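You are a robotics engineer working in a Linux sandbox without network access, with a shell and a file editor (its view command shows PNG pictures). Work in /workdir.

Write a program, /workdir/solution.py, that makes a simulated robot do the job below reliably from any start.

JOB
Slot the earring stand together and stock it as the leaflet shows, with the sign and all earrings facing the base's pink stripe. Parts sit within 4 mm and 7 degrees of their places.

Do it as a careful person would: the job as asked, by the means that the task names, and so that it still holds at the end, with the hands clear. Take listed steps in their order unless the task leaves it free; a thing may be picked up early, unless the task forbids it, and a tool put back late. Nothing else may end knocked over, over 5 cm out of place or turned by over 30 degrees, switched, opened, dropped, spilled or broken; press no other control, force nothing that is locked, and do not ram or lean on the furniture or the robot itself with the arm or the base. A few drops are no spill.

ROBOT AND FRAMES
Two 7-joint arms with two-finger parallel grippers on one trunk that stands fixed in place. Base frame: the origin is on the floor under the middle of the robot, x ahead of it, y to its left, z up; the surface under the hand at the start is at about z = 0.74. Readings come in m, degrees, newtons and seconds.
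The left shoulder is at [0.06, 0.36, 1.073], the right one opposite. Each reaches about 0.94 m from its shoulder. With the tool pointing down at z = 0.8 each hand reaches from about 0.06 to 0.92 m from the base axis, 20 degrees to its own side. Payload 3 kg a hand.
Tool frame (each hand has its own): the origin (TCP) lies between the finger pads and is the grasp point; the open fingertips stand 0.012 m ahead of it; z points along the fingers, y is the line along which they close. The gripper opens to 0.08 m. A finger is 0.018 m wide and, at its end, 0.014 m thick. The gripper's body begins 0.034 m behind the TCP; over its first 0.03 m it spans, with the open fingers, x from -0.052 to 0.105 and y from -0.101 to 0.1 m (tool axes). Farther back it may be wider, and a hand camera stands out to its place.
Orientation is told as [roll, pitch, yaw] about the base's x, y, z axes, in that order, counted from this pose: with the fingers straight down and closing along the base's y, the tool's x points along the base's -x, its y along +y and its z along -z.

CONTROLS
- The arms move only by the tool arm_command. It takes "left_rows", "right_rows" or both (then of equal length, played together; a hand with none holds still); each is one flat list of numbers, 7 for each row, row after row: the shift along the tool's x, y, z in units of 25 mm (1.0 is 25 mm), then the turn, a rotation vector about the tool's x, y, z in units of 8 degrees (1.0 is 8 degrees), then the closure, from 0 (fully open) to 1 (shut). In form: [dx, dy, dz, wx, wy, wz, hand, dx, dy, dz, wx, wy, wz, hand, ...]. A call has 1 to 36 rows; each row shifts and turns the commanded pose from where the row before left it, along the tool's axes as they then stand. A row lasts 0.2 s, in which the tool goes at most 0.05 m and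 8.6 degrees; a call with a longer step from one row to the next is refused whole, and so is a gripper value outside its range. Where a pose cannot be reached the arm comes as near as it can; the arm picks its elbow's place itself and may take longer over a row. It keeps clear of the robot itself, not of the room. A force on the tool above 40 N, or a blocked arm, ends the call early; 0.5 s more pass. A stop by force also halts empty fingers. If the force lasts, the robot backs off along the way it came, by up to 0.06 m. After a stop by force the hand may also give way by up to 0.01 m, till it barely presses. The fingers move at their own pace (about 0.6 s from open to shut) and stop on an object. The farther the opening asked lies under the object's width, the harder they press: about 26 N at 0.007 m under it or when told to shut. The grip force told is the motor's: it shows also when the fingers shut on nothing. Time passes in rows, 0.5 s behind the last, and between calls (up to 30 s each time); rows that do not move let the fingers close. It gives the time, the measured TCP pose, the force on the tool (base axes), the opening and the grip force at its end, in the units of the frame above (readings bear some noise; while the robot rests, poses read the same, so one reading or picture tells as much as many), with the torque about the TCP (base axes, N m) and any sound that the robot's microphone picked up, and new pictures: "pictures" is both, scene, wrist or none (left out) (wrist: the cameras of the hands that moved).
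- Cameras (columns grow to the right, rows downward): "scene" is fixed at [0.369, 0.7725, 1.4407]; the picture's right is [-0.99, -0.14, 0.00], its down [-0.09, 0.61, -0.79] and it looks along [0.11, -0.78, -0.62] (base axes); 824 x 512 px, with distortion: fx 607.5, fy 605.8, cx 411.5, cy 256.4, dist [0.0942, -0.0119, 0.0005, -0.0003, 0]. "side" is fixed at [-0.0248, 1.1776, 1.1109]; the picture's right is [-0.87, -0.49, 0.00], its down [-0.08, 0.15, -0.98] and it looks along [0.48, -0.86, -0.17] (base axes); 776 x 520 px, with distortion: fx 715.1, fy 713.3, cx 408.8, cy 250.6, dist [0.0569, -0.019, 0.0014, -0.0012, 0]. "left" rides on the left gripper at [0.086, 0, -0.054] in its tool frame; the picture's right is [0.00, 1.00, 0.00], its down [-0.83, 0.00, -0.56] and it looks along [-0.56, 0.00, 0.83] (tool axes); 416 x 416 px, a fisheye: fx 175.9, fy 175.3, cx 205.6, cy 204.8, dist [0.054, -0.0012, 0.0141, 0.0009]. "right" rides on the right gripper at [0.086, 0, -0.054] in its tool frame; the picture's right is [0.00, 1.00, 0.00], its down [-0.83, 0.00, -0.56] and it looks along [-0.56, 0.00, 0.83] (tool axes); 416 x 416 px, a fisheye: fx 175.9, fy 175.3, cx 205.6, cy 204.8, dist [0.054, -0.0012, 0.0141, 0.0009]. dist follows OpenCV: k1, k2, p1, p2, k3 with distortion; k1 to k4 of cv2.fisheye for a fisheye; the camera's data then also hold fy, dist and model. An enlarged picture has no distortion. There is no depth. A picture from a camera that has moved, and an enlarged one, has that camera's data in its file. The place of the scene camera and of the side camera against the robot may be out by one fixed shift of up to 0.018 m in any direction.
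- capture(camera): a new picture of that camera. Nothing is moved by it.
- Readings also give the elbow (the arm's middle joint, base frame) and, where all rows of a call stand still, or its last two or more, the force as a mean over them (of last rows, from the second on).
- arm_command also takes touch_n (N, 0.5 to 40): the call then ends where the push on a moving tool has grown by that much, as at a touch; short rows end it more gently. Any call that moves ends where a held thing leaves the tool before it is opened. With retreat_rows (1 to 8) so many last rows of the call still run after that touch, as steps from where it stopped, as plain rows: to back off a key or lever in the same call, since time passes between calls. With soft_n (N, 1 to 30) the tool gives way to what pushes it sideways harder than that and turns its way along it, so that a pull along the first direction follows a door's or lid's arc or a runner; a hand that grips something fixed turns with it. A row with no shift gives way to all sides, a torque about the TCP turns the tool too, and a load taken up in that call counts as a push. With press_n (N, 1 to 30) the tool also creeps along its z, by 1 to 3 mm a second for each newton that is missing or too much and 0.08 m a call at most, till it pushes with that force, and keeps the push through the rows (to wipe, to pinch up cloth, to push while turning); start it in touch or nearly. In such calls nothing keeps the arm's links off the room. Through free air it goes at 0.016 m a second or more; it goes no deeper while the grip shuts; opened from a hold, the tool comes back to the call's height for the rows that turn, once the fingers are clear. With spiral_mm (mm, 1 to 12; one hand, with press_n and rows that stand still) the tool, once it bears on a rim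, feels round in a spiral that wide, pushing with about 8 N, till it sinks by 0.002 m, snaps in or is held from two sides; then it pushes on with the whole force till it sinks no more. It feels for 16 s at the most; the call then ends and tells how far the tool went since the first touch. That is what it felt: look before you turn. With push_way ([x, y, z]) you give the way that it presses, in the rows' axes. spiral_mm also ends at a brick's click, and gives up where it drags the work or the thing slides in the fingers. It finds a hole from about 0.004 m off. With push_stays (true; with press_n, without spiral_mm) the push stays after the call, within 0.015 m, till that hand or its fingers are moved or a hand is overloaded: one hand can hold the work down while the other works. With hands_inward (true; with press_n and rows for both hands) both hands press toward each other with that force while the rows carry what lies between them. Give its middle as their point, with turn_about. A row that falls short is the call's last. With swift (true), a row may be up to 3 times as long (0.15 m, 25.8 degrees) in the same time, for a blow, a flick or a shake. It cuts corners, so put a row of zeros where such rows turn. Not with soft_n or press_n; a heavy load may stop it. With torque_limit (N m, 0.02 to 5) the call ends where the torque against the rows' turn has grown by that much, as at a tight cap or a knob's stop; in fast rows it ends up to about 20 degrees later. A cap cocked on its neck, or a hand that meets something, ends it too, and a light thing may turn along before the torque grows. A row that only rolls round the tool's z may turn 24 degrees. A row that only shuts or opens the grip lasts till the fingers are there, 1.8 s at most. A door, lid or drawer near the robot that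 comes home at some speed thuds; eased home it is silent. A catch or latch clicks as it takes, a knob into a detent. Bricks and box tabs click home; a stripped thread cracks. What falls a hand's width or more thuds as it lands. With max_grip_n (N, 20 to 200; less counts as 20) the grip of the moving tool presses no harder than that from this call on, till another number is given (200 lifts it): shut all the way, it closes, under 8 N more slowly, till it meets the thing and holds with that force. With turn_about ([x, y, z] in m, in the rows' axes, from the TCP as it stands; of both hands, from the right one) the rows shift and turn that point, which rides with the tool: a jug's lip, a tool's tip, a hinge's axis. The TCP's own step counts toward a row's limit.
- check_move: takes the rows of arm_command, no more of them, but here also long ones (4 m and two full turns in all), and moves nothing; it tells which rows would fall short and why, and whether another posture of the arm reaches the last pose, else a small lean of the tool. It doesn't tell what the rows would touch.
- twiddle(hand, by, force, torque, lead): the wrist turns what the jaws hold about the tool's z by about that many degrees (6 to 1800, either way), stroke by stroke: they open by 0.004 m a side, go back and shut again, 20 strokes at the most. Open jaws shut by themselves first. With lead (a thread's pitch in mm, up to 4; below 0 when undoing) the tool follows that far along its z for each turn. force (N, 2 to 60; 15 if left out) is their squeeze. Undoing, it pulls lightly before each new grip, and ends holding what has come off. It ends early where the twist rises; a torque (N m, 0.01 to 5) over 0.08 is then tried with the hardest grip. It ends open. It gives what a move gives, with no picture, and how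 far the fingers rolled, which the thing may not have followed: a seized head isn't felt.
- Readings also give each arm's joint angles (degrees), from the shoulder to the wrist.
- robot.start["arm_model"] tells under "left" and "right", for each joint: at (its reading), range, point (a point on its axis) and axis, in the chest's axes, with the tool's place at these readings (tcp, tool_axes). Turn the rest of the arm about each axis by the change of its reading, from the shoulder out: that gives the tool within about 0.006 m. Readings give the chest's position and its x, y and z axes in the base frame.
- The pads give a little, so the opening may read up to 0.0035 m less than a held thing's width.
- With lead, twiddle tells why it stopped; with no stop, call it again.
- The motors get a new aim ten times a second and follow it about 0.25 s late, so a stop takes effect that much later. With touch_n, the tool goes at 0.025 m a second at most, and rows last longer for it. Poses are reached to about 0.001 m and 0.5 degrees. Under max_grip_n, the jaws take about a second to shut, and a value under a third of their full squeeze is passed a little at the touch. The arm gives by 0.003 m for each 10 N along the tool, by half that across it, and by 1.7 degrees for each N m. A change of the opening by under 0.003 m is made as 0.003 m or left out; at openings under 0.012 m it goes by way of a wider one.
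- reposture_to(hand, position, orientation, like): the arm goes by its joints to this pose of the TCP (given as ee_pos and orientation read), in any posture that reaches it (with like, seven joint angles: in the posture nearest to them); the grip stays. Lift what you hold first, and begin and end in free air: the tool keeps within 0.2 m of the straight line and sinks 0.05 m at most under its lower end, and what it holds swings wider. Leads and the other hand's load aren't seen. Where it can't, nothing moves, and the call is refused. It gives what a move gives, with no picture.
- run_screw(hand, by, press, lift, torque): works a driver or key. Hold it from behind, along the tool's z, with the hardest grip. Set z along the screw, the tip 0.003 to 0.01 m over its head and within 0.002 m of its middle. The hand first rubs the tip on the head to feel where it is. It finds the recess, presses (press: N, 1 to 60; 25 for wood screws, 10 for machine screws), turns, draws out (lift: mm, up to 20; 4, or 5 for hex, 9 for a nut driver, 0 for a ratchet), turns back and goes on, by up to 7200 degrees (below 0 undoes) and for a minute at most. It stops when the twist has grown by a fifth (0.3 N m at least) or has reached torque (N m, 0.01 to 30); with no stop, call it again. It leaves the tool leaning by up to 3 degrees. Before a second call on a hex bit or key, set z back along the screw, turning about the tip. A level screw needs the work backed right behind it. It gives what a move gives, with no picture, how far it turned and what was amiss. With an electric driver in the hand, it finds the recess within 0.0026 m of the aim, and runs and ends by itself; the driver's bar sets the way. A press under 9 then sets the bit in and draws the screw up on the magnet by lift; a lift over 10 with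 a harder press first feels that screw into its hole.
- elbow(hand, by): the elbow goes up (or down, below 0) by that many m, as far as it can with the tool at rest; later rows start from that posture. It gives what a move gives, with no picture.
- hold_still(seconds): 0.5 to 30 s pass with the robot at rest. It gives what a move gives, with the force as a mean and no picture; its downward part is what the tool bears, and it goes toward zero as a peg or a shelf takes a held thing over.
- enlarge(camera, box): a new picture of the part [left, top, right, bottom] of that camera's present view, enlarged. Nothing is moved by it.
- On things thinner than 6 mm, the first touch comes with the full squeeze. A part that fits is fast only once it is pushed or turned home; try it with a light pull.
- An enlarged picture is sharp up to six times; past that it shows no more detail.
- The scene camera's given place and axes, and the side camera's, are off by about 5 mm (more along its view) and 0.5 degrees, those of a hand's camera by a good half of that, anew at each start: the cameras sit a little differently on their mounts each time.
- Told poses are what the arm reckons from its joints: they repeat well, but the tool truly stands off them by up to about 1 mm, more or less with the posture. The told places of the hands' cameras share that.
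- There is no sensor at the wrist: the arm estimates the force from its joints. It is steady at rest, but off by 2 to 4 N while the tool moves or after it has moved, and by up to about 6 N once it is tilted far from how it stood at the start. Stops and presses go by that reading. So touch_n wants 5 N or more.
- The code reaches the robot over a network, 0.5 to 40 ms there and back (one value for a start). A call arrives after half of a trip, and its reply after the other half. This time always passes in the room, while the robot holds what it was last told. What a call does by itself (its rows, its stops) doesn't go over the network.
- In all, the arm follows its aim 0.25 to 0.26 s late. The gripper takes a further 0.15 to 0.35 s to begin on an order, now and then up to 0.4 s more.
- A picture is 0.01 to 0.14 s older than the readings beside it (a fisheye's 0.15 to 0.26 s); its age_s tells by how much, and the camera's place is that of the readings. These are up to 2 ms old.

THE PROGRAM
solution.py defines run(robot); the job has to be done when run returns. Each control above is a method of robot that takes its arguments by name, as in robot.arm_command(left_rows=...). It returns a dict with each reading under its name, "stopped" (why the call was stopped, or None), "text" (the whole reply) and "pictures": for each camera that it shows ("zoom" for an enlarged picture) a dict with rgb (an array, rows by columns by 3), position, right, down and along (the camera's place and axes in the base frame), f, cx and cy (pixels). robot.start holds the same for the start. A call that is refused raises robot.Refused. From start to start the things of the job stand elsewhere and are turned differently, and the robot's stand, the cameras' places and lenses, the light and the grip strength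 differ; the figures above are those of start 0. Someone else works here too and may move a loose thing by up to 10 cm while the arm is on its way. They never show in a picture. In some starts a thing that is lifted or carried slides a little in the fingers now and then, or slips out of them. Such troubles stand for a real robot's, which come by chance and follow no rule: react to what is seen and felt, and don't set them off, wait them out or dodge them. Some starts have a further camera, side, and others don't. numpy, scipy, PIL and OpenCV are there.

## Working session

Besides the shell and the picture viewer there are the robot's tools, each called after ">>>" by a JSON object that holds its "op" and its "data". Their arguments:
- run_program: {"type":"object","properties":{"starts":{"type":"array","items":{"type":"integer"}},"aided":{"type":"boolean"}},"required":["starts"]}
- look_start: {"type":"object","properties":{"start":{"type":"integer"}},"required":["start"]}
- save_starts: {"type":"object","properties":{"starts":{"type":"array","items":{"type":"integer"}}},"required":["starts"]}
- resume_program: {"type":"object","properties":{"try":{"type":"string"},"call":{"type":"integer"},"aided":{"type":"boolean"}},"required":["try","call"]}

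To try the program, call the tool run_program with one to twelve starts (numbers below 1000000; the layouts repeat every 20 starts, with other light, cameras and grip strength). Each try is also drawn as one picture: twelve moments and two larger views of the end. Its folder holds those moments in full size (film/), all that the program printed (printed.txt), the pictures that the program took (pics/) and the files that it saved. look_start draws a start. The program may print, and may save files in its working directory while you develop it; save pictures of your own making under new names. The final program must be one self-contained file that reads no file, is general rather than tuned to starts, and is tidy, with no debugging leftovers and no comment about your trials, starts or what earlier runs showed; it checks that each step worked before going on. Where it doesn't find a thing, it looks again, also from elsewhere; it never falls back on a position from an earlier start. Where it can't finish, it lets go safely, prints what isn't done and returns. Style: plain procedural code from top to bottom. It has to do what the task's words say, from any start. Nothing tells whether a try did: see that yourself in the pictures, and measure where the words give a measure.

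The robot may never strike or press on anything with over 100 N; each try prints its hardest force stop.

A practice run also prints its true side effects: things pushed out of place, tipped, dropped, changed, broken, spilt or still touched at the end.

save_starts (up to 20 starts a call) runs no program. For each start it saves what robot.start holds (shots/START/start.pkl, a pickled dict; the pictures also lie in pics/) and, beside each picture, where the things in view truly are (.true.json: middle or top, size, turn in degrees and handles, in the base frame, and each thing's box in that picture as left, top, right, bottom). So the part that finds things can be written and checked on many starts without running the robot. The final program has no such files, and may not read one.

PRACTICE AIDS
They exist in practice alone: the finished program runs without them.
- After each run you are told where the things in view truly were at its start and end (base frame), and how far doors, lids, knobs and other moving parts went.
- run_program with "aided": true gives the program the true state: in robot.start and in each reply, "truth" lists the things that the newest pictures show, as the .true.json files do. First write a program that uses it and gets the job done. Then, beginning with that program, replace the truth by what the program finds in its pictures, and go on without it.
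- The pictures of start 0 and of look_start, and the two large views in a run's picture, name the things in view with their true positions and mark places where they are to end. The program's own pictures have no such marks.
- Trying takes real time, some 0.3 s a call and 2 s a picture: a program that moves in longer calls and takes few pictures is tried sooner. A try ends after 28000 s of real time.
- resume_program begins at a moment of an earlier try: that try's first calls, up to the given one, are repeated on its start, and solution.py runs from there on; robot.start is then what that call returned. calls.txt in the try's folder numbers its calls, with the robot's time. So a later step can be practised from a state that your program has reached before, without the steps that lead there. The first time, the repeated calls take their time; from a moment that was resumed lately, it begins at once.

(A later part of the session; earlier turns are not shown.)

```bash
cd /workdir; cat src/b_fit.py src/b_search.py
```

```text
# ---------------------------------------------------------------- fitting shapes to pictures

def pixels(picture, points):
    """Where points, given in the camera's axes, show in its picture."""
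    x, y, z = points[..., 0], points[..., 1], points[..., 2]
    if picture.get('model') == 'fisheye':
        radius = np.maximum(np.hypot(x, y), 1e-9)
        angle = np.arctan2(radius, z)
        scale = angle * np.polyval(np.r_[picture['dist'][::-1], 1], angle ** 2) / radius
    else:
        scale = 1 / np.maximum(z, 1e-3)
    return np.stack([picture['cx'] + picture['f'] * scale * x,
                     picture['cy'] + picture.get('fy', picture['f']) * scale * y], -1)


def project(view, points):
    return pixels(view['picture'], apply(inv(view['place']), points))


def in_picture(view, spots, border=4):
    picture = view['picture']
    height, width = picture['rgb'].shape[:2]
    inside = np.all((spots > border) & (spots < np.array([width, height]) - 1 - border), axis=-1)
    if picture.get('model') == 'fisheye':
        inside &= norm(spots - [picture['cx'], picture['cy']], axis=-1) < width / 2 - border - 4
    return inside


def hidden(eye, points, solids, grow):
    """Which points lie behind one of the solids (pose, blocks), each grown by so much."""
    behind = np.zeros(len(points), bool)
    for pose, blocks in solids:
        blocks = np.asarray(blocks, float)
        start = apply(inv(pose), eye)
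        rays = (apply(inv(pose), points) - start)[:, None] + 1e-9
        low, high = (blocks[:, 0::2] - grow - start) / rays, (blocks[:, 1::2] + grow - start) / rays
        enter, leave = np.minimum(low, high).max(2), np.maximum(low, high).min(2)
        behind |= ((enter < leave) & (enter < 1) & (leave > 0)).any(1)
    return behind


def edge_candidates(picture, spots, normals, reach):
    """Offsets along the normals at which the picture has an edge, and how distinct each is (0 to 1)."""
    offsets = np.arange(-reach - 3, reach + 3.01, 0.5)
    along = normals[:, ::-1] * [-1, 1]
    image = picture['rgb'].astype(np.float32)
    colour = 0
    for aside in (-1.0, 0.0, 1.0):
        at = ((spots + aside * along)[:, None] + offsets[:, None] * normals[:, None]).astype(np.float32)
        colour = colour + cv2.remap(image, at[..., 0], at[..., 1], cv2.INTER_CUBIC, borderMode=cv2.BORDER_REPLICATE)
    slope = norm(gaussian_filter1d(colour * 2 / 3, 1.5, axis=1, order=1), axis=2)[:, 5:-5]
    before, middle, after = slope[:, :-2], slope[:, 1:-1], slope[:, 2:]
    strength = np.where((middle > before) & (middle >= after), middle ** 2 / (middle ** 2 + 5.0 ** 2), 0)
    place = offsets[6:-6] + 0.25 * (before - after) / np.minimum(before - 2 * middle + after, -1e-6)
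    best = np.argsort(-strength, axis=1)[:, :2 + int(reach // 5)]
    strength = np.take_along_axis(strength, best, 1)
    return np.where(strength > 0.1, np.take_along_axis(place, best, 1), 1e3), strength


def edge_evidence(view, model, pose, pivot, spread, solids):
    """For the model's edge points in sight: their pixels, normals, motion per unit of spread, and nearby edges."""
    points, ways = apply(pose, model['points']), model['ways'] @ pose[:3, :3].T
    eye = view['place'][:3, 3]
    spots = project(view, points)
    along = project(view, points + 0.01 * ways) - spots
    seen = in_picture(view, spots) & (norm(np.cross(ways, points - eye), axis=1) > 0.25 * norm(points - eye, axis=1))
    seen &= ~hidden(eye, points, solids_of(model, pose), -0.03) & ~hidden(eye, points, view['solids'] + solids, 0)
    if not seen.any():
        return None
    points, spots = points[seen], spots[seen]
    normals = along[seen][:, ::-1] * [1, -1] / norm(along[seen], axis=1)[:, None]
    motion = np.stack([((project(view, apply(pivot @ frame(*step) @ inv(pivot), points)) - spots) * normals).sum(1)
                       for step in np.diag(spread) * 0.01], 1) * 100
    reach = int(np.clip(2.5 * np.percentile(norm(motion, axis=1), 90), 3, 40))
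    offsets, strength = edge_candidates(view['picture'], spots, normals, reach)
    spare = ((0, 0), (0, 10 - offsets.shape[1]))
    return {'points': model['points'][seen], 'spots': spots, 'normals': normals, 'motion': motion,
            'offsets': np.pad(offsets, spare, constant_values=1e3), 'strength': np.pad(strength, spare)}


def matches(evidence, moves, tolerance):
    """For each trial move: each point's best edge offset, and how well it agrees."""
    miss = evidence['offsets'] - (moves @ evidence['motion'].T)[..., None].astype(np.float32)
    agreement = evidence['strength'] * np.maximum(1 - (miss / tolerance) ** 2, 0) ** 2
    best = agreement.argmax(2)
    return evidence['offsets'][np.arange(best.shape[1]), best], agreement.max(2)


def fit(views, model, pose, spread, solids=(), pivot=None):
    """The pose at which the model's edges best match the views, and the share of them that match.

    spread holds the uncertainty of the given pose along and about the axes of the pivot (by default its own).
    """
    pivot = pose if pivot is None else pivot
    spread = np.asarray(spread, float)
    chance = np.random.default_rng(0)
    move, fitted = np.zeros(6), pose
    for stage in range(3):
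        parts = [edge_evidence(view, model, fitted, pivot, spread, list(solids)) for view in views]
        if sum(len(part['spots']) for part in parts if part) < 3:
            return {'pose': pose, 'support': 0.0, 'marks': []}
        evidence = {key: np.concatenate([part[key] for part in parts if part]) for key in ('motion', 'offsets', 'strength')}
        used = (evidence['strength'] > 0).any(0)
        used[0] = True
        for key in ('offsets', 'strength'):
            evidence[key] = evidence[key][:, used].astype(np.float32)
        motion = evidence['motion']
        if stage == 0:
            trials = chance.normal(size=(800, 6)) * chance.uniform(0.2, 1.3, (800, 1))
            coarse = np.clip(np.median(norm(motion, axis=1)) / 2, 3, 10)
            trials = trials[np.argsort(-matches(evidence, trials, coarse)[1].sum(1))[:40]]
            tolerances = np.geomspace(coarse, 1.5, 7)
        elif stage == 1:
            loose = np.linalg.cholesky(inv(motion.T @ motion / 25 ** 2 + np.eye(6)))
            trials = chance.normal(size=(40, 6)) @ loose.T
            tolerances = np.geomspace(4, 1.5, 6)
        else:
            trials, tolerances = np.zeros((0, 6)), [1.5, 1.2, 1.2]
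        trials = np.r_[trials, np.zeros((1, 6))]
        for tolerance in tolerances:
            offsets, weights = matches(evidence, trials, tolerance)
            weighted = weights[:, None] * motion.T * (2 / tolerance) ** 2
            pull = weighted @ np.where(weights > 0, offsets, 0)[..., None] - move[:, None]
            trials = np.linalg.solve(weighted @ motion + np.eye(6), pull)[..., 0]
        offsets, weights = matches(evidence, trials, 1.5)
        best = np.argmax(weights.sum(1) - 0.5 * ((trials + move) ** 2).sum(1))
        move = move + trials[best]
        fitted = pivot @ frame(*move * spread) @ inv(pivot) @ pose
    marks, first = [], 0
    for view, part in zip(views, parts):
        if part:
            rows = slice(first, first + len(part['spots']))
            good = weights[best, rows] > 0.3
            found = part['spots'] + offsets[best, rows, None] * part['normals']
            marks.append((view, part['points'][good], found[good], part['normals'][good]))
            first = rows.stop
    telling = motion[:, :3][:, spread[:3] > 0] ** 2 + 1e-9
    weakest = (weights[best] @ telling / telling.sum(0)).min()
    return {'pose': fitted, 'support': float(np.sqrt(weights[best].mean() * weakest)), 'marks': marks}


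def fit_widely(views, model, pose, spread, solids=(), pivot=None, factors=(1, 2.5)):
    """Like fit, but also tries farther afield, and takes such a result where it is clearly better."""
    fits = [fit(views, model, pose, np.multiply(spread, factor), solids, pivot) for factor in factors]
    return fits[int(np.argmax([found['support'] - 0.05 * index for index, found in enumerate(fits)]))]
def edge_field(views, xs, ys, level):
    """The edges that the views show on a level plane, with their doubled direction in two channels."""
    grid = np.stack(np.meshgrid(xs, ys, [level]), -1)[:, :, 0]
    field, count = 0, 0
    for view in views:
        spots = project(view, grid).astype(np.float32)
        image = cv2.GaussianBlur(view['picture']['rgb'].astype(np.float32), (0, 0), 0.7)
        along_y, along_x = np.gradient(cv2.remap(image, spots[..., 0], spots[..., 1], cv2.INTER_LINEAR), axis=(0, 1))
        slope, inside = ((along_x + 1j * along_y) ** 2).sum(2), in_picture(view, spots)
        field, count = field + inside * slope / (abs(slope) + 10 ** 2), count + inside
    field = field / np.maximum(count, 1)
    return cv2.GaussianBlur(np.dstack([field.real, field.imag]).astype(np.float32), (0, 0), 1)


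def search(views, model, height, area, yaws, count):
    """The level poses at this height, in an area (x0, x1, y0, y1) and a range of yaws, that suit the views best."""
    cell = 2.5
    points, ways = model['points'], model['ways']
    used = (abs(ways[:, 2]) < 0.1) & ~hidden(np.array([0, -2000.0, 5000]), points, model['solids'], -0.03)
    points, ways = points[used], ways[used, 0] + 1j * ways[used, 1]
    half = int(norm(points[:, :2], axis=1).max() / cell) + 1
    xs, ys = (np.arange(low - half * cell, high + half * cell, cell) for low, high in np.reshape(area, (2, 2)))
    levels = np.round(points[:, 2] / 2) * 2
    fields = {level: edge_field(views, xs, ys, height + level) for level in set(levels) if (levels == level).mean() > 0.06}
    peaks = []
    for yaw in np.arange(*yaws, 2.5):
        turn, score = np.exp(1j * np.radians(yaw)), 0
        for level, field in fields.items():
            spots = (points[:, 0] + 1j * points[:, 1])[levels == level] * turn / cell + half * (1 + 1j)
            stencil = np.zeros((2 * half + 1, 2 * half + 1), np.complex64)
            np.add.at(stencil, (np.round(spots.imag).astype(int), np.round(spots.real).astype(int)),
                      -(ways[levels == level] * turn) ** 2)
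            score = score + cv2.matchTemplate(field, np.dstack([stencil.real, stencil.imag]), cv2.TM_CCORR)
        rows, columns = np.nonzero((score == cv2.dilate(score, np.ones((9, 9)))) & (score > 0.6 * score.max()))
        peaks += [(score[j, i], xs[i + half], ys[j + half], yaw) for j, i in zip(rows, columns)]
    best = []
    for score, x, y, yaw in sorted(peaks, reverse=True):
        if all(np.hypot(x - a, y - b) + 2 * abs(wrap(yaw - c)) > 20 for a, b, c in best):
            best.append((x, y, yaw))
            if len(best) == count:
                break
    return [frame(x, y, height, rz=yaw) for x, y, yaw in best]


def colours_at(views, points):
    """The colour of each point, as a mean over the views that show it."""
    total, count = 1e-3, 1e-3
    for view in views:
        spots = project(view, points.reshape(len(points), -1, 3)).astype(np.float32)
        inside = in_picture(view, spots)[..., None]
        total = total + inside * cv2.remap(view['picture']['rgb'], spots[..., 0], spots[..., 1], cv2.INTER_LINEAR)
        count = count + inside
    return (total / count).reshape(points.shape)


def pinkness(views, points):
    red, green, blue = np.median(colours_at(views, points), axis=0)
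    return min(red, blue) / green
```

```bash
cd /workdir; cat src/c_move.py src/d_find.py
```

```text
# ---------------------------------------------------------------- moving the hands

OUTWARD = {'left': 1, 'right': -1}
OTHER = {'left': 'right', 'right': 'left'}


def call(control, **arguments):
    reply = getattr(state['robot'], control)(**arguments)
    state['readings'].update(reply)
    return reply


def tool(hand):
    """The measured pose of a hand's tool."""
    readings = state['readings']
    pose = frame(*np.array(readings[hand + '_ee_pos']) * 1000 + state['reading error'][hand])
    pose[:3, :3] = Rotation.from_euler('xyz', readings[hand + '_orientation'], degrees=True).as_matrix()
    return pose @ DOWN


def gap_of(hand):
    return state['readings'][hand + '_finger_gap'] * 1000


def drive(hand, poses, step=45, feel=False):
    """Moves the tool through the poses, so many mm a row at most. With feel it ends at a touch, and tells if it did."""
    rows, aim = [], state['aim'][hand]
    for pose in poses:
        start = aim
        move = six(inv(start) @ pose)
        count = int(np.ceil(max(norm(move[:3]) / step, norm(move[3:]) / min(8, step), 1)))
        for k in range(count):
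            ahead = blend(start, pose, (k + 1) / count)
            rows += [*six(inv(aim) @ ahead) / [25, 25, 25, 8, 8, 8], 1 - state['opening'][hand] / 80]
            aim = ahead
    for first in range(0, len(rows), 36 * 7):
        arguments = {hand + '_rows': [float(value) for value in rows[first:first + 36 * 7]]}
        stopped = call('arm_command', **arguments, **({'touch_n': 8} if feel else {}))['stopped']
        track(hand)
        state['aim'][hand] = tool(hand) if stopped else aim
        thing = state['held'][hand]
        if stopped:
            print('STOP', hand, stopped[:90], six(tool(hand) @ DOWN), state['readings']['time'], gap_of(hand))
        if thing and (gap_of(hand) < KINDS[thing['kind']]['thick'] / 4 or 'left the tool' in (stopped or '')):
            state['held'][hand], thing['on'], thing['pose'] = None, None, thing['home']
            raise Trouble('the %s slipped out of the fingers' % thing['kind'])
        if stopped and not feel:
            raise Trouble('the arm was stopped')
        if stopped:
            return True
    return False


def keep_elbow_up(hand):
    """Swings the elbow back up once it has drifted outward or inward, where it might meet a wall."""
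    elbow = np.array(state['readings'][hand + '_elbow']) * 1000 - shoulder(hand)
    wrist = apply(tool(hand), (0, 0, -150)) - shoulder(hand)
    if abs(elbow[0] * wrist[1] - elbow[1] * wrist[0]) / norm(wrist[:2]) > 40:
        try:
            call('elbow', hand=hand, by=0.2)
        except state['robot'].Refused:
            return
        state['aim'][hand] = tool(hand)


def grip(hand, opening):
    state['opening'][hand] = opening
    drive(hand, [state['aim'][hand]])


def settle_on(hand, goal, tolerance, point=(0, 0, 0)):
    """Brings a point of the tool to its goal from just above, as exactly as the joints allow."""
    for attempt in range(8):
        miss = six(inv(goal) @ tool(hand))
        off = apply(tool(hand), point) - apply(goal, point)
        if attempt > 3:
            print('   settle', attempt, miss, off, state['readings'][hand + '_joint angles'], state['readings'][hand + '_contact_force'])
        if max(norm(off[:2]), abs(off[2]) / 2, norm(miss[3:])) < tolerance + 0.04 * attempt:
            return
        aim = state['aim'][hand] @ frame(*-miss * (0.8 if norm(miss) < 3 else 1))
        drive(hand, [raised(aim, 6), raised(aim, 4), raised(aim, 2), aim], step=12)


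def shoulder(hand):
    joint = state['readings']['arm_model'][hand]['point'][1]
    return (np.array(state['readings']['chest position']) + joint) * 1000


def posture(hand, pose):
    """With the elbow up: the distance from shoulder to wrist, and the roll, bend and turn of the wrist's three joints."""
    along, out = pose[:3, 2], apply(pose, (0, 0, -207)) - shoulder(hand)
    forearm = out
    for _ in range(4):
        hinge = unit(np.cross(forearm, along))
        wrist = out - 88 * np.cross(along, hinge)
        length, elbow = norm(wrist), unit(np.cross((0, 0, 1), wrist))
        drop = np.arccos(np.clip((length ** 2 + 393 ** 2 - 327 ** 2) / (2 * length * 393), -1, 1)) + np.radians(12)
        forearm = (np.cos(drop) * wrist + np.sin(drop) * np.cross(elbow, wrist)) / length
    turn = wrap(45 * OUTWARD[hand] - angle_about(along, hinge, pose[:3, 1]))
    return length, angle_about(forearm, elbow, hinge), angle_about(hinge, forearm, along), turn


def strain(hand, pose):
    """Nothing for an easy pose, and 1 or more for one where the arm is all stretched, folded or twisted."""
    length, roll, bend, turn = posture(hand, pose)
    beyond = (length - 661) / 50, (222 - length) / 40, (abs(roll) - 95) / 30, (15 - bend) / 20, (abs(turn) - 115) / 40
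    return (np.maximum(beyond, 0) ** 2).sum()


def obstacles(but=None):
    """Points on the edges of all that stands on the table."""
    return np.concatenate([outline(thing) for thing in state['things'] if thing is not but] + [np.zeros((0, 3))])


def clearance(pose, blocks, points):
    """The least distance from the blocks at this pose to the points and to the table."""
    blocks = np.asarray(blocks, float)
    low, high = blocks[:, 0::2], blocks[:, 1::2]
    heights = apply(pose, (low + high) / 2)[:, 2] - (high - low) / 2 @ abs(pose[2, :3])
    local = apply(inv(pose), points)
    local = local[((local > low.min(0) - 40) & (local < high.max(0) + 40)).all(1), None]
    apart = norm(np.maximum(np.maximum(low - local, local - high), 0), axis=2)
    return min(apart.min(initial=40), heights.min() - TABLE)


def hand_blocks(opening):
    return HAND_BODY + HAND_CAMERA + finger_blocks(opening)


def swing_and_twist(pose):
    """The rotation vector by which a tool is swung from pointing down, and its yaw before that."""
    axis = np.cross((0, 0, -1), pose[:3, 2]) + 1e-9
    swing = unit(axis) * lean_of(pose @ DOWN)
    return swing, yaw_of(frame(0, 0, 0, *-swing) @ pose)


def way_across(hand, start, goal):
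    """Poses from start to goal that turn the wrist the way round that its range allows."""
    ends = []
    for pose in (start, goal):
        x, y, _ = pose[:3, 3] - shoulder(hand)
        swing, twist = swing_and_twist(pose)
        _, roll, _, turn = posture(hand, pose)
        about = np.degrees(np.arctan2(y, x)) + turn - 45 * OUTWARD[hand] - roll / 2
        ends.append(np.r_[pose[:3, 3], swing, about + wrap(twist - about)])
    change = ends[1] - ends[0]
    count = int(np.ceil(max(norm(change[:3]) / 44, (norm(change[3:6]) + abs(change[6])) / 7.9, 1)))
    return [frame(*values[:6]) @ frame(rz=values[6]) @ DOWN for values in np.linspace(*ends, count + 1)]


def go(hand, goal):
    """Takes the hand and its load up, across at the lowest height that is free, and down to the goal."""
    start, held = state['aim'][hand], state['held'][hand]
    points = obstacles(but=held)

    def room(pose):
        load = clearance(*solids_of(held['shape'], raised(pose, -8) @ held['hold'])[0], points) if held else 40
        return min(clearance(pose, hand_blocks(gap_of(hand)), points), load)

    needed = min(18, room(start) - 1, room(goal) - 1)
    for height in np.arange(min(start[2, 3], goal[2, 3]), 1250, 15):
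        across = way_across(hand, *[raised(pose, max(height - pose[2, 3], 0)) for pose in (start, goal)])
        between = [blend(a, b, 0.5) for a, b in zip(across, across[1:])]
        if all(room(pose) >= (needed if len(across) < 4 else 18) for pose in across + between):
            break
    rise = across[:1] * 2 if across[0][2, 3] > start[2, 3] else []
    fall = [across[-1], goal] if across[-1][2, 3] > goal[2, 3] else []
    turn = sum(norm(six(inv(a) @ b)[3:]) for a, b in zip(across, across[1:]))
    legs = np.array_split(np.array(across[1:]), int(max(len(across) / 15, turn / 36)) + 1)
    for index, leg in enumerate(legs):
        drive(hand, (rise if index == 0 else []) + list(leg) + (fall if leg is legs[-1] else []))
        if len(across) > 3:
            keep_elbow_up(hand)
    state['aim'][hand] = tool(hand)
    if norm(tool(hand)[:3, 3] - goal[:3, 3]) > 8:
        print('SHORT', hand, six(tool(hand) @ DOWN), six(goal @ DOWN), state['readings'][hand + '_joint angles'])
        raise Trouble('the hand fell short of its goal')


def park(hand):
    """Puts an empty hand aside, out of the other's way."""
    state['opening'][hand] = 80
    pose = frame(420, stand()['pose'][1, 3] + 380 * OUTWARD[hand], 1070) @ DOWN
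    if norm(six(inv(pose) @ tool(hand))) > 15:
        go(hand, pose)


# ---------------------------------------------------------------- looking

def told_place(picture):
    place = frame(*np.array(picture['position']) * 1000)
    place[:3, :3] = Rotation.from_matrix(np.c_[picture['right'], picture['down'], picture['along']]).as_matrix()
    return place


def view_of(hand, picture):
    """A picture of a hand's camera, with the camera's true place and what of the hands may be in the way."""
    pose = told_place(picture) @ inv(state['mount'][hand])
    state['reading error'][hand] += (pose - tool(hand))[:3, 3] * 0.6
    solids = [(pose, HAND_BODY + finger_blocks(gap_of(hand))), (tool(OTHER[hand]), hand_blocks(gap_of(OTHER[hand])))]
    return {'picture': picture, 'place': told_place(picture) @ state['lens error'][hand], 'solids': solids, 'tool': pose}


def look(hand, points, margin=8):
    """An enlarged view of these points from the hand's camera, taken at rest."""
    if state['rested'] != state['readings']['time']:
        state['rested'] = call('hold_still', seconds=0.5)['time']
    lens = state['lens'][hand]
    spots = pixels(lens, apply(inv(tool(hand) @ state['mount'][hand]), points))
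    size = lens['rgb'].shape[0]
    half = np.clip(np.ptp(spots, axis=0).max() / 2 + margin, size / 12, size / 3)
    middle = np.clip((spots.min(0) + spots.max(0)) / 2, half + 20, size - half - 20)
    box = [int(v) for v in np.r_[middle - half, middle + half]]
    return view_of(hand, call('enlarge', camera=hand, box=box)['pictures']['zoom'])


def outline(thing, pose=None):
    return apply(thing['pose'] if pose is None else pose, thing['shape']['points'])


def solids_around(but):
    return [solid for thing in state['things'] if all(thing is not b for b in but)
            for solid in solids_of(thing['shape'], thing['pose'])]


def watching(point, heading, height, back=0.0, pitch=0.0):
    """A tool pose with the camera at this height over a point, and so far back from it along the heading."""
    return frame(*point, rz=heading) @ frame(-back, 0, height, ry=-pitch) @ DOWN @ frame(-86, 0, 54)
# ---------------------------------------------------------------- finding the things

WORKTOP = (250, 850, -560, 480)
VANTAGES = ({'left': (270, 230), 'right': (280, -290)}, {'left': (330, 320), 'right': (350, -250)},
            {'left': (240, 170), 'right': (320, -340)})
COLOURS = ('purple', 'teal', 'yellow')
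STRIPE = np.array([(x, -78, 0) for x in range(-60, 61, 10)])
RAIL_TOP = np.array([(x, y, 0) for x in range(-75, 76, 15) for y in (-7, 7)])
CARD_FACE = np.array([(x, -0.75, z) for x in (-12, -6, 0, 6, 12) for z in (46, 50)])


def make(kind, model, on=None, place=None):
    """A thing on the table, which may sit at a place on another thing."""
    thing = {'kind': kind, 'shape': model, 'pose': None, 'on': on, 'place': place, 'colour': None}
    if on is not None:
        thing['pose'] = on['pose'] @ place
    return thing


def stand():
    return state['things'][0]


def parts_on(holder):
    return [thing for thing in state['things'] if thing['on'] is holder]


def loose(kind):
    return [thing for thing in state['things'] if thing['kind'] == kind and thing['on'] is not stand() and thing['on'] != 'hand']


def whole(holder):
    """The shape of a thing with all that sits on it."""
    return joined([(np.eye(4), holder['shape'])] + [(part['place'], part['shape']) for part in parts_on(holder)])


def relocate(holder, pose):
    holder['pose'] = pose
    for part in parts_on(holder):
        part['pose'] = pose @ part['place']


def levelled(pose, height):
    return frame(*pose[:2, 3], height, rz=yaw_of(pose))


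def corners(area, height):
    return np.array([(x, y, height) for x in area[:2] for y in area[2:]], float)


def overlook(vantage, pitch=0):
    """Takes both hands high over the table's near edge. With a pitch, the left camera looks farther ahead."""
    for hand in sorted(OTHER, key=lambda hand: tool(hand)[1, 3] * OUTWARD[hand]):
        height = 450 if state['held'][hand] else 375
        go(hand, watching((*vantage[hand], TABLE), 0, height, 0, pitch * (hand == 'left')))


def wide_views():
    return [look(hand, corners((300, 800, y * OUTWARD[hand] - 150, y * OUTWARD[hand] + 150), TABLE), margin=0)
            for hand in OTHER for y in (60, 380)]


def recognise(views, model, height, area, yaws=(-180, 180)):
    """Where the views show the model standing at this height."""
    fits = [fit(views, model, pose, (6, 4, 2, 0.3, 0.3, 2)) for pose in search(views, model, height, area, yaws, 3)]
    best = max(fits, key=lambda found: found['support'] - 0.05 * [f is found for f in fits].index(True))
    note('recognise', views, model, best)
    if best['support'] < 0.3:
        raise Trouble('a thing was not found')
    return levelled(best['pose'], height)


def find_leaflet(vantage):
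    """The leaflet is the sheet, leaning back from the robot, that is whiter than all around it."""
    def rim(inset):
        x, low, high = 210 - inset, 4 + inset, 306 - inset
        edges = ring([(-x, 0, low), (x, 0, low), (x, 0, high), (-x, 0, high)])
        return apply(frame(rx=-30), [np.linspace(a, b, 8, endpoint=False) for a, b in edges]).reshape(-1, 3)

    overlook(vantage, pitch=30)
    views = [look('left', np.r_[corners((550, 850, -100, 520), TABLE), [(900, 200, 1020)]], margin=0)]
    spots = np.stack(np.meshgrid(np.arange(450, 1000, 8), np.arange(-150, 500, 12), [TABLE]), -1).reshape(-1, 1, 3)
    peaks = []
    for yaw in np.arange(-135, -45, 3):
        inner, outer = (colours_at(views, spots + apply(frame(rz=yaw), rim(inset))).min(-1) for inset in (10, -14))
        contrast = np.clip(inner - outer, -20, 30).mean(1)
        peaks.append((contrast.max(), yaw, contrast.argmax()))
    _, yaw, index = max(peaks)
    found = fit(views, LEAFLET, frame(*spots[index, 0], rz=yaw), (10, 8, 1, 0.1, 0.1, 2.5))
    note('leaflet', views, LEAFLET, found)
    if found['support'] < 0.4:
        raise Trouble('the leaflet was not found')
    return {**make('leaflet', LEAFLET), 'pose': levelled(found['pose'], TABLE)}


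def find_fixtures(vantage):
    """Finds the leaflet, the base, and the two trays with the parts that stand in them."""
    leaflet, base = find_leaflet(vantage), make('base', BASE)
    card_tray, sign_tray = make('card tray', CARD_TRAY), make('sign tray', SIGN_TRAY)
    overlook(vantage)
    views = wide_views()
    pose = recognise(views, BASE, TABLE + 20, WORKTOP)
    base['pose'] = max((pose, pose @ frame(rz=180)), key=lambda pose: pinkness(views, apply(pose, STRIPE)))
    card_tray['pose'] = recognise(views, KIT, TABLE + 18, WORKTOP)
    sign_tray['pose'] = recognise(views, SIGN_KIT, TABLE + 4, WORKTOP)
    state['things'] = [base, card_tray, sign_tray, leaflet, make('sign', SIGN, sign_tray, np.eye(4))]
    state['things'] += [make('side', SIDE, card_tray, nest) for nest in SIDE_NESTS]
    state['things'] += [make('card', CARD, card_tray, nest) for nest in CARD_NESTS]


def calibrate(hand):
    """Finds how the hand's camera sits on its mount from four views of the base."""
    base, marks = stand(), []
    park(OTHER[hand])
    x, y, _ = base['pose'][:3, 3] - shoulder(hand)
    middle = np.degrees(np.arctan2(y, x)) - 25 * OUTWARD[hand]
    for turn, height, back, aside in ((0, 240, 140, 80), (0, 240, 140, -80), (70, 190, 80, 0), (-70, 190, 80, 0)):
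        pose = watching(base['pose'][:3, 3], middle + turn * OUTWARD[hand], height, back) @ frame(y=aside)
        while clearance(pose, hand_blocks(80), obstacles()) < 25:
            pose = raised(pose, 15)
        go(hand, pose)
        view = look(hand, outline(base))
        found = fit_widely([view], BASE, base['pose'], (4, 4, 2.5, 0.4, 0.4, 1.2), solids_around([base]))
        note('cal', [view], BASE, found, base['pose'])
        if found['support'] < 0.5:
            raise Trouble('the base is not where it was')
        base['pose'] = levelled(found['pose'], TABLE + 20)
        marks += found['marks']

    def misses(values):
        pose = base['pose'] @ frame(*values[6:9], rz=values[9])
        return np.concatenate([((pixels(view['picture'], apply(inv(view['place'] @ frame(*values[:6])) @ pose, points))
                                 - spots) * normals).sum(1) for view, points, spots, normals in marks] + [values[8:9] * 3])

    result = least_squares(misses, np.zeros(10), loss='soft_l1', f_scale=0.4)
    values = result.x
    print('K', hand, values, np.median(abs(result.fun)), np.percentile(abs(result.fun), 90))
    state['lens error'][hand] = state['lens error'][hand] @ frame(*values[:6])
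    base['pose'] = base['pose'] @ frame(*values[6:8], rz=values[9])


def refine(holder, hands=('left', 'right')):
    """Corrects the pose of a thing that stands on the table from enlarged views, and returns these."""
    model = whole(holder)
    views = [look(hand, apply(holder['pose'], model['points']), 10) for hand in hands]
    found = fit_widely(views, model, holder['pose'], (4, 4, 1, 0.1, 0.1, 1.5), solids_around([holder] + parts_on(holder)))
    note('refine', views, model, found, holder['pose'])
    if found['support'] < 0.33:
        raise Trouble('the %s was not found' % holder['kind'])
    relocate(holder, levelled(found['pose'], holder['pose'][2, 3]))
    return views


def read_colours(views):
    """Sorts the cards into three of each colour."""
    cards = loose('card')
    red, green, blue = np.log([np.median(colours_at(views, apply(card['pose'], CARD_FACE)), axis=0) + 5 for card in cards]).T
    marks = np.array([blue - green, green - red, (red + green) / 2 - blue])
    print(np.sort(marks)[:, 5:7].ravel())
    for colour, mark in zip(COLOURS, marks):
        for index in np.argsort(mark)[-3:]:
            cards[index]['colour'] = colour
    if any(card['colour'] is None for card in cards):
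        raise Trouble('the colours of the cards are not clear')


def fit_rail(views, pose, spread, solids):
    """Fits a rail, as lying flat on its tray or on the table unless the views clearly show it otherwise."""
    free = fit(views, RAIL, pose, spread, solids)
    flats = [fit(views, RAIL, levelled(pose, TABLE + height), np.multiply(spread, (1, 1, 0.1, 0.02, 0.02, 1)), solids)
             for height in (29, 15) if abs(free['pose'][2, 3] - TABLE - height) < 12]
    flat = max(flats, key=lambda found: found['support'], default=None)
    return flat if flat and flat['support'] > free['support'] - 0.03 else free


def find_rails():
    """Finds the rails that are not on the stand yet, on their tray or around it."""
    state['things'] = [thing for thing in state['things'] if thing['kind'] != 'rail' or thing['on'] is not None]
    missing = 3 - sum(thing['kind'] == 'rail' for thing in state['things'])
    x, y, _ = apply(state['things'][2]['pose'], (0, -110, 0))
    area = (x - 180, x + 130, y - 160, y + 160)
    views = [look(hand, corners(np.add(area, (-20, 20, -50, 50)), TABLE + 25), margin=0) for hand in OTHER]
    fits = [fit_rail(views, pose, (7, 4, 4, 3, 2.5, 2), solids_around([]))
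            for pose in search(views, RAIL, TABLE + 25, area, (-180, 0), 10)]
    white = [np.percentile(colours_at(views, apply(found['pose'], RAIL_TOP)).min(1), 20) for found in fits]
    for found, shade in sorted(zip(fits, white), key=lambda pair: -pair[0]['support'] * pair[1]):
        note('rail? %.2f' % (shade / max(white)), views, RAIL, found)
        rails = loose('rail')
        if len(rails) < missing and found['support'] > 0.5 and shade > 0.55 * max(white) and all(
                clearance(found['pose'], [(-100, 100, -9, 9, -12, 5)], outline(rail)) > 0 for rail in rails):
            state['things'].append({**make('rail', RAIL), 'pose': found['pose']})
    if len(loose('rail')) < missing:
        raise Trouble('a rail was not found')


def from_any_vantage(step):
    """Tries a step of looking from one vantage point after another."""
    for vantage in VANTAGES[:-1]:
        try:
            return step(vantage)
        except Trouble as trouble:
            print('again:', trouble)
            continue
    return step(VANTAGES[-1])


def survey(vantage):
    find_fixtures(vantage)
    for hand in OTHER:
        calibrate(hand)
    _, card_tray, sign_tray, leaflet = state['things'][:4]
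    overlook(vantage)
    read_colours(refine(card_tray))
    refine(sign_tray)
    find_rails()
    overlook(vantage, pitch=30)
    refine(leaflet, ['left'])


def survey_again(vantage):
    """Finds the stand and the loose rails anew, for when they may have been moved."""
    overlook(vantage)
    x, y, _ = stand()['pose'][:3, 3]
    area, yaw = (x - 130, x + 130, y - 130, y + 130), yaw_of(stand()['pose'])
    views = [look(hand, corners(np.add(area, (-100, 100, -100, 100)), TABLE), margin=0) for hand in OTHER]
    relocate(stand(), recognise(views, whole(stand()), TABLE + 20, area, (yaw - 60, yaw + 60)))
    refine(stand())
    if sum(part['kind'] == 'rail' for part in parts_on(stand())) < 3:
        find_rails()


def begin(robot):
    start = robot.start
    state.update({'robot': robot, 'readings': dict(start), 'things': [], 'rested': None})
    state['reading error'] = {hand: np.zeros(3) for hand in OTHER}
    state['aim'] = {hand: tool(hand) for hand in OTHER}
    state['opening'] = {hand: 80 for hand in OTHER}
    state['held'] = {hand: None for hand in OTHER}
    state['lens'] = {hand: start['pictures'][hand] for hand in OTHER}
    state['lens error'] = {hand: np.eye(4) for hand in OTHER}
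    state['mount'] = {hand: inv(tool(hand)) @ told_place(state['lens'][hand]) for hand in OTHER}
    for hand in OTHER:
        state['mount'][hand][:3, 3] = 86, 0, -54
        drive(hand, [raised(tool(hand), max(1060 - tool(hand)[2, 3], 0))])
```

```bash
cd /workdir; cat src/e_work.py
```

```text
# ---------------------------------------------------------------- choosing and taking a part

KINDS = {
    'side': {'thick': 6, 'opening': 24, 'travel': 12, 'hover': 60, 'spread': (2, 2, 0.7, 0.2, 0.5, 1.5),
             'grips': [frame(0, 72, 152, rz=90)]},
    'rail': {'thick': 26, 'opening': 35, 'travel': 12, 'hover': 55, 'spread': (4, 2, 1, 1, 1, 1.5),
             'grips': [frame(x, 0, z) for z in (0.5, 3, 5) for x in (0, -25, 25, -48, 48, -72, 72, -95, 95)]},
    'sign': {'thick': 4, 'opening': 22, 'travel': 30, 'hover': 45, 'spread': (2, 2, 0.7, 1, 0.1, 1.5),
             'grips': [frame(x, 0, z) for z in (44, 50, 55) for x in (0, -25, 25, -50, 50, -75, 75)]},
    'card': {'thick': 1.5, 'opening': 16, 'travel': 10, 'hover': 44, 'spread': (2, 2, 0.5, 2, 0.2, 1.5),
             'grips': [frame(0, 0, 55)]},
}


def grasps(thing):
    """The tool poses at which a part can be taken, in its own axes, each with a price."""
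    grips = KINDS[thing['kind']]['grips']
    for spot in grips:
        x, _, z = spot[:3, 3] - grips[0][:3, 3]
        for tilt in (0,) if thing['kind'] == 'card' else (0, -12, 12, -24, 24):
            for flip in (0, 180):
                price = (x / 50) ** 2 + z / 6 + (tilt / 20) ** 2 + (flip / 180 if thing['kind'] == 'side' else 0)
                sink = 12 * (1 - np.cos(np.radians(tilt))) - 9 * np.sin(np.radians(abs(tilt))) * (thing['kind'] == 'rail')
                yield spot @ frame(z=-sink, rz=flip) @ DOWN @ frame(ry=tilt), price


def plan(things, holder, places):
    """The easiest way to bring one of the things to one of the places on the holder: hand, thing, grasp and place."""
    options = []
    for thing in things:
        for grasp, price in grasps(thing):
            for hand in OTHER:
                for place in places:
                    poses = thing['pose'] @ grasp, holder['pose'] @ place @ grasp
                    cost = price + 4 * sum(max(strain(hand, pose), strain(hand, raised(pose, 50))) for pose in poses)
                    cost += sum(norm(pose[:2, 3] - shoulder(hand)[:2]) for pose in poses) / 2000
                    cost += max(-poses[0][1, 3] * OUTWARD[hand] - 100, 0) / 20
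                    options.append((cost, hand, thing, grasp, place, poses))
    best, least = None, 20
    for cost, hand, thing, grasp, place, poses in sorted(options, key=lambda option: option[0]):
        if cost >= least:
            break
        points, blocks = obstacles(but=thing), hand_blocks(KINDS[thing['kind']]['opening'])
        room = min(clearance(pose, blocks, points) for pose in poses[:1 if thing['kind'] == 'card' else 2])
        room = min(room, clearance(poses[0], HAND_BODY + HAND_CAMERA, outline(thing)))
        cost += 10 * max(1 - room / 6, 0) ** 2
        if room > 1 and cost < least:
            best, least = (hand, thing, grasp, place), cost
    if best:
        print('PLAN', best[0], best[1]['kind'], round(least, 2), six(best[2] @ DOWN), state['readings']['time'])
    return best


def take(hand, thing, grasp):
    """Looks at the part from close by, grips it and lifts it out of its place."""
    kind = KINDS[thing['kind']]
    park(OTHER[hand])
    state['opening'][hand] = kind['opening']
    goal = thing['pose'] @ grasp
    go(hand, min((raised(goal, kind['hover']) @ frame(y=aside) for aside in (-40, 40)),
                 key=lambda pose: 100 * strain(hand, pose) + norm(pose[:2, 3]) / 10))
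    view = look(hand, outline(thing), margin=15)
    if thing['kind'] == 'rail':
        found = fit_rail([view], thing['pose'], kind['spread'], solids_around([thing]))
    else:
        found = fit_widely([view], thing['shape'], thing['pose'], kind['spread'], solids_around([thing]))
    note('take', [view], thing['shape'], found, thing['pose'])
    if found['support'] < 0.45:
        raise Trouble('the %s is not where it was' % thing['kind'])
    thing['pose'] = found['pose']
    if thing['kind'] != 'rail':
        foot = apply(thing['pose'], (0, 0, 5))
        thing['pose'] = frame(*foot, rz=yaw_of(thing['pose'])) @ frame(z=-5)
    goal = thing['pose'] @ grasp
    drive(hand, [goal @ frame(z=10 - kind['hover'])] * 2)
    if drive(hand, [goal], step=5, feel=True):
        raise Trouble('the fingers met something')
    settle_on(hand, goal, 0.5)
    grip(hand, 0)
    print('gap', gap_of(hand), six(inv(goal) @ tool(hand)), state['readings'][hand + '_contact_force'])
    if abs(gap_of(hand) - kind['thick'] + 0.4) > 0.8 + kind['thick'] / 15:
        grip(hand, kind['opening'])
        raise Trouble('the %s was missed' % thing['kind'])
    x, _, z, _, tilt, _ = six(inv(tool(hand)) @ thing['pose'] @ grasp)
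    thing.update({'hold': frame(x, 0, z, ry=tilt) @ inv(grasp), 'home': thing['pose'], 'on': 'hand'})
    state['held'][hand] = thing
    drive(hand, [raised(state['aim'][hand], 18)], step=6)


def release(hand, holder, place, opening):
    """Opens the fingers, and takes note that the part now sits at this place on the holder."""
    state['held'][hand].update({'on': holder, 'place': place, 'pose': holder['pose'] @ place})
    state['held'][hand] = None
    grip(hand, opening)


def set_down(hand, pose):
    """Lowers the held part to a pose on its tray, and lets go of it there."""
    thing = state['held'][hand]
    goal = pose @ inv(thing['hold'])
    go(hand, raised(goal, 25))
    settle_on(hand, raised(goal, 16), 0.4)
    drive(hand, [raised(state['aim'][hand], -17)], step=2.5, feel=True)
    grip(hand, KINDS[thing['kind']]['opening'])
    thing.update({'on': None, 'pose': pose})
    state['held'][hand] = None
    drive(hand, [raised(state['aim'][hand], 45)], step=15)


def free_a_rail():
    """Moves a rail that can only be gripped near its end to a clear spot of its tray."""
    tray = state['things'][2]
    spots = [frame(0, y, 25, rz=turn) for y in (-55, -80, -110, -140, -170) for turn in (0, 180)]
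    for rail in loose('rail'):
        clear = [spot for spot in spots if clearance(tray['pose'] @ spot, [(-105, 105, -40, 40, -12, 30)], obstacles(but=rail)) > 0]
        choice = plan([rail], tray, clear)
        if choice:
            hand, _, grasp, spot = choice
            take(hand, rail, grasp)
            set_down(hand, tray['pose'] @ spot)
            return
    raise Trouble('no rail can be gripped')


# ---------------------------------------------------------------- putting parts into the stand

SLOT_DEPTH = 10
LOOSE = 6
NUDGES = ((0, 0), (0, 0), (0, 0.6), (0, -0.6), (-0.9, 0), (0.9, 0))


def check_hold(hand):
    """Sees with the hand's own camera how the part sits in the fingers, where it may have slid.

    That camera sees a plate edge on: its long edges tell where it is across, its corners where it is along.
    """
    thing = state['held'][hand]
    model, hold = thing['shape'], thing['hold']
    points = outline(thing, hold)
    view = look(hand, apply(tool(hand), points[points[:, 0] > -25]), margin=14)
    pose, spread = view['tool'] @ hold, (0.7, 0.4, 2, 0.1, 0.8, 0.1)
    pivot = view['tool'] @ frame(ry=np.degrees(np.arctan2(-hold[0, 2], -hold[2, 2])))
    across = {'support': 1}
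    if thing['kind'] != 'rail':
        across = fit([view], model, pose, (0, 0.4, 0, 0.1, 0, 0.1), pivot=pivot)
        pose, spread = across['pose'], (0.3, 0, 2, 0, 0.2, 0)
        ends = abs(model['ways'] @ hold[1, :3]) > 0.9
        model = {**model, 'points': model['points'][ends].repeat(3, 0), 'ways': model['ways'][ends].repeat(3, 0)}
    found = fit_widely([view], model, pose, spread, pivot=pivot, factors=(1, 2.5, 6))
    note('own %.2f' % across['support'], [view], model, found, view['tool'] @ hold, pivot)
    thing['pose'] = found['pose'] if found['support'] > 0.45 else pose
    thing['hold'] = inv(view['tool']) @ thing['pose']


def locate_stand(view, but=None):
    """Corrects the stand's pose from a view of it."""
    parts = [part for part in parts_on(stand()) if part['kind'] in ('side', 'rail') and part is not but]
    model = joined([(np.eye(4), BASE)] + [(part['place'], part['shape']) for part in parts])
    found = fit([view], model, stand()['pose'], (2, 2, 0.7, 0.05, 0.05, 0.7), solids_around(parts + [stand()]))
    note('stand', [view], model, found, stand()['pose'])
    if found['support'] < 0.4:
        raise Trouble('the stand is not where it was')
    relocate(stand(), found['pose'])


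def hover(hand, pose, points):
    """Takes the held part to a pose above its place, checks how it is held, and looks at these points of the stand."""
    go(hand, pose @ inv(state['held'][hand]['hold']))
    check_hold(hand)
    view = look(hand, points, margin=20)
    locate_stand(view)
    return view


def put(hand, place):
    """Lowers a side, a rail or the sign into its place and lets go of it."""
    thing = state['held'][hand]
    kind = KINDS[thing['kind']]
    for nudge in NUDGES:
        hover(hand, raised(stand()['pose'] @ place, kind['travel'] + 20), outline(thing, stand()['pose'] @ place))
        goal = stand()['pose'] @ place @ inv(thing['hold']) @ frame(*nudge)
        settle_on(hand, raised(goal, kind['travel'] + 2.5), 0.3, thing['hold'][:3, 3])
        print('settled', six(inv(stand()['pose'] @ place) @ tool(hand) @ thing['hold']))
        through = drive(hand, [raised(state['aim'][hand], -kind['travel'] - 2.5)], step=2.5, feel=True)
        off = six(inv(stand()['pose'] @ place) @ tool(hand) @ thing['hold'])
        print('down', through, off, state['readings'][hand + '_contact_force'], state['readings']['time'])
        if off[2] < kind['travel'] / 3:
            release(hand, stand(), place, kind['thick'] + 9)
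            drive(hand, [raised(state['aim'][hand], 45)], step=15)
            return
        print('MISS')
    raise Trouble('the %s does not go in' % thing['kind'])


def card_entry(slot, lean):
    """The pose of a card that leans forward by so much, with its lower edge as deep in the slot as it will go."""
    depth = min(1.2 + 0.45 / np.tan(np.radians(lean)), 5)
    return slot @ frame(z=-1, rx=lean) @ frame(z=1 - depth)


def card_finish(slot, hold, lean):
    """The tool pose at which the tip of the opened front finger has pushed a card upright in its slot."""
    tip = apply(inv(hold), (0, 0, 12))[2]
    return slot @ frame(0, -0.7, 58 - SLOT_DEPTH - 3.5, rx=lean) @ frame(0, LOOSE / 2, -tip) @ inv(hold)


def least_lean(pose_at, points):
    for lean in np.arange(3, 35.0):
        if all(clearance(raised(pose_at(lean), up), hand_blocks(LOOSE), points) > 2.5 for up in (0, 5, 10, 15, 25)):
            return lean
    raise Trouble('there is no room for the hand')


def put_card(hand, place):
    """Sets a card into its slot leaning forward, so that the hand clears the sign, and pushes it upright till it drops."""
    card = state['held'][hand]
    points = np.concatenate([outline(thing) for thing in state['things'] if thing['kind'] != 'side' and thing is not card])
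    rail = min((part for part in parts_on(stand()) if part['kind'] == 'rail'), key=lambda part: abs(part['place'][1, 3] - place[1, 3]))

    def slot():
        return rail['pose'] @ inv(rail['place']) @ place @ frame(z=SLOT_DEPTH)

    def lean():
        return least_lean(lambda angle: card_entry(slot(), angle) @ inv(card['hold']), points)

    for nudge in NUDGES:
        view = hover(hand, raised(card_entry(slot(), lean()), 16), outline(rail))
        found = fit([view], RAIL, rail['pose'], (0.25, 0.25, 0.1, 0.05, 0.02, 0.1), solids_around([rail]))
        note('rail', [view], RAIL, found, rail['pose'])
        rail['pose'] = found['pose']
        angle = lean()
        entry = card_entry(slot() @ frame(*nudge), angle)
        depth = slot()[2, 3] - entry[2, 3]
        settle_on(hand, raised(entry, depth + 2.5) @ inv(card['hold']), 0.3, card['hold'][:3, 3])
        above = (tool(hand) @ card['hold'] - entry)[2, 3]
        print('lean', angle, 'settled', six(inv(entry) @ raised(tool(hand), -above) @ card['hold']), state['readings'][hand + '_contact_force'])
        through = drive(hand, [raised(state['aim'][hand], -above - 0.3)], step=1.5, feel=True)
        off = six(inv(entry) @ tool(hand) @ card['hold'])
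        print('down', through, round(depth, 1), off, state['readings'][hand + '_contact_force'], state['readings']['time'])
        if off[2] < depth - 1.2:
            break
        print('MISS')
    else:
        raise Trouble('the card does not go in')
    release(hand, stand(), place, LOOSE)
    bias = inv(tool(hand)) @ state['aim'][hand]
    if angle > 4:
        last = least_lean(lambda angle: card_finish(slot(), card['hold'], angle), points)
        drive(hand, [card_finish(slot(), card['hold'], max(last, angle)) @ bias], step=2.5)
    drive(hand, [state['aim'][hand] @ frame(z=-25)], step=8)
    drive(hand, [frame(*slot()[:3, 1] * -45) @ state['aim'][hand] @ frame(z=-10)])


def seated(hand, thing):
    """Whether the hand's camera shows the part all the way down in its place."""
    view = look(hand, outline(thing), margin=20)
    locate_stand(view, thing)
    spread = (1.5, 0.5, 3, 2, 4, 0.5) if thing['kind'] == 'card' else (1, 1, 2, 1, 1, 1)
    found = fit([view], thing['shape'], thing['pose'], spread, solids_around([thing]))
    note('after', [view], thing['shape'], found, thing['pose'])
    off = six(inv(thing['pose']) @ found['pose'])
    return found['support'] > 0.4 and norm(off[:3]) < 3 and norm(off[3:]) < 6


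# ---------------------------------------------------------------- the job

def leaflet_steps():
    """The parts in the order of the leaflet: name, kind, colour, and the poses on the stand that will do."""
    steps = [('a side', 'side', None, [frame(x)]) for x in (-SIDE_X, SIDE_X)]
    steps += [('a rail', 'rail', None, [frame(0, y, z + 15, rz=turn) for turn in (0, 180)]) for y, z in TIERS]
    steps += [('the sign', 'sign', None, [frame(0, POST_Y, POST_TOP - 30)])]
    return steps + [('a %s card' % colour, 'card', colour, [frame(x, y, z + 15 - SLOT_DEPTH)])
                    for colour, (y, z) in zip(COLOURS, TIERS[::-1]) for x in COLUMNS]


def fit_part(kind, colour, places):
    """Brings one part to its place, and tries again where something goes amiss."""
    choice = None
    for attempt in range(4):
        try:
            if attempt:
                for hand in OTHER:
                    if tool(hand)[2, 3] < TABLE + 230:
                        drive(hand, [state['aim'][hand] @ frame(z=-40)], step=15)
                from_any_vantage(survey_again)
            if not any(state['held'].values()):
                parts = [part for part in loose(kind) if part['colour'] == colour]
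                choice = plan(parts, stand(), places)
                if not choice and kind == 'rail':
                    free_a_rail()
                    choice = plan(parts, stand(), places)
                if not choice:
                    raise Trouble('the %s cannot be reached' % kind)
                take(*choice[:3])
            hand, thing, _, place = choice
            (put_card if kind == 'card' else put)(hand, place)
            if not seated(hand, thing):
                print('NOT SEATED')
            return
        except Trouble as trouble:
            print('TROUBLE', trouble)
            save('trouble%d' % len(LOG))
            if attempt == 3:
                raise


def run(robot):
    begin(robot)
    steps = leaflet_steps()
    try:
        from_any_vantage(survey)
        while steps:
            fit_part(*steps[0][1:])
            steps.pop(0)
            save('state%d' % len(steps), False)
    except (Trouble, robot.Refused) as trouble:
        print('Stopped, because %s. Not done: %s.' % (trouble, ', '.join(step[0] for step in steps)))
    finally:
        save()
    overlook(VANTAGES[0])
```

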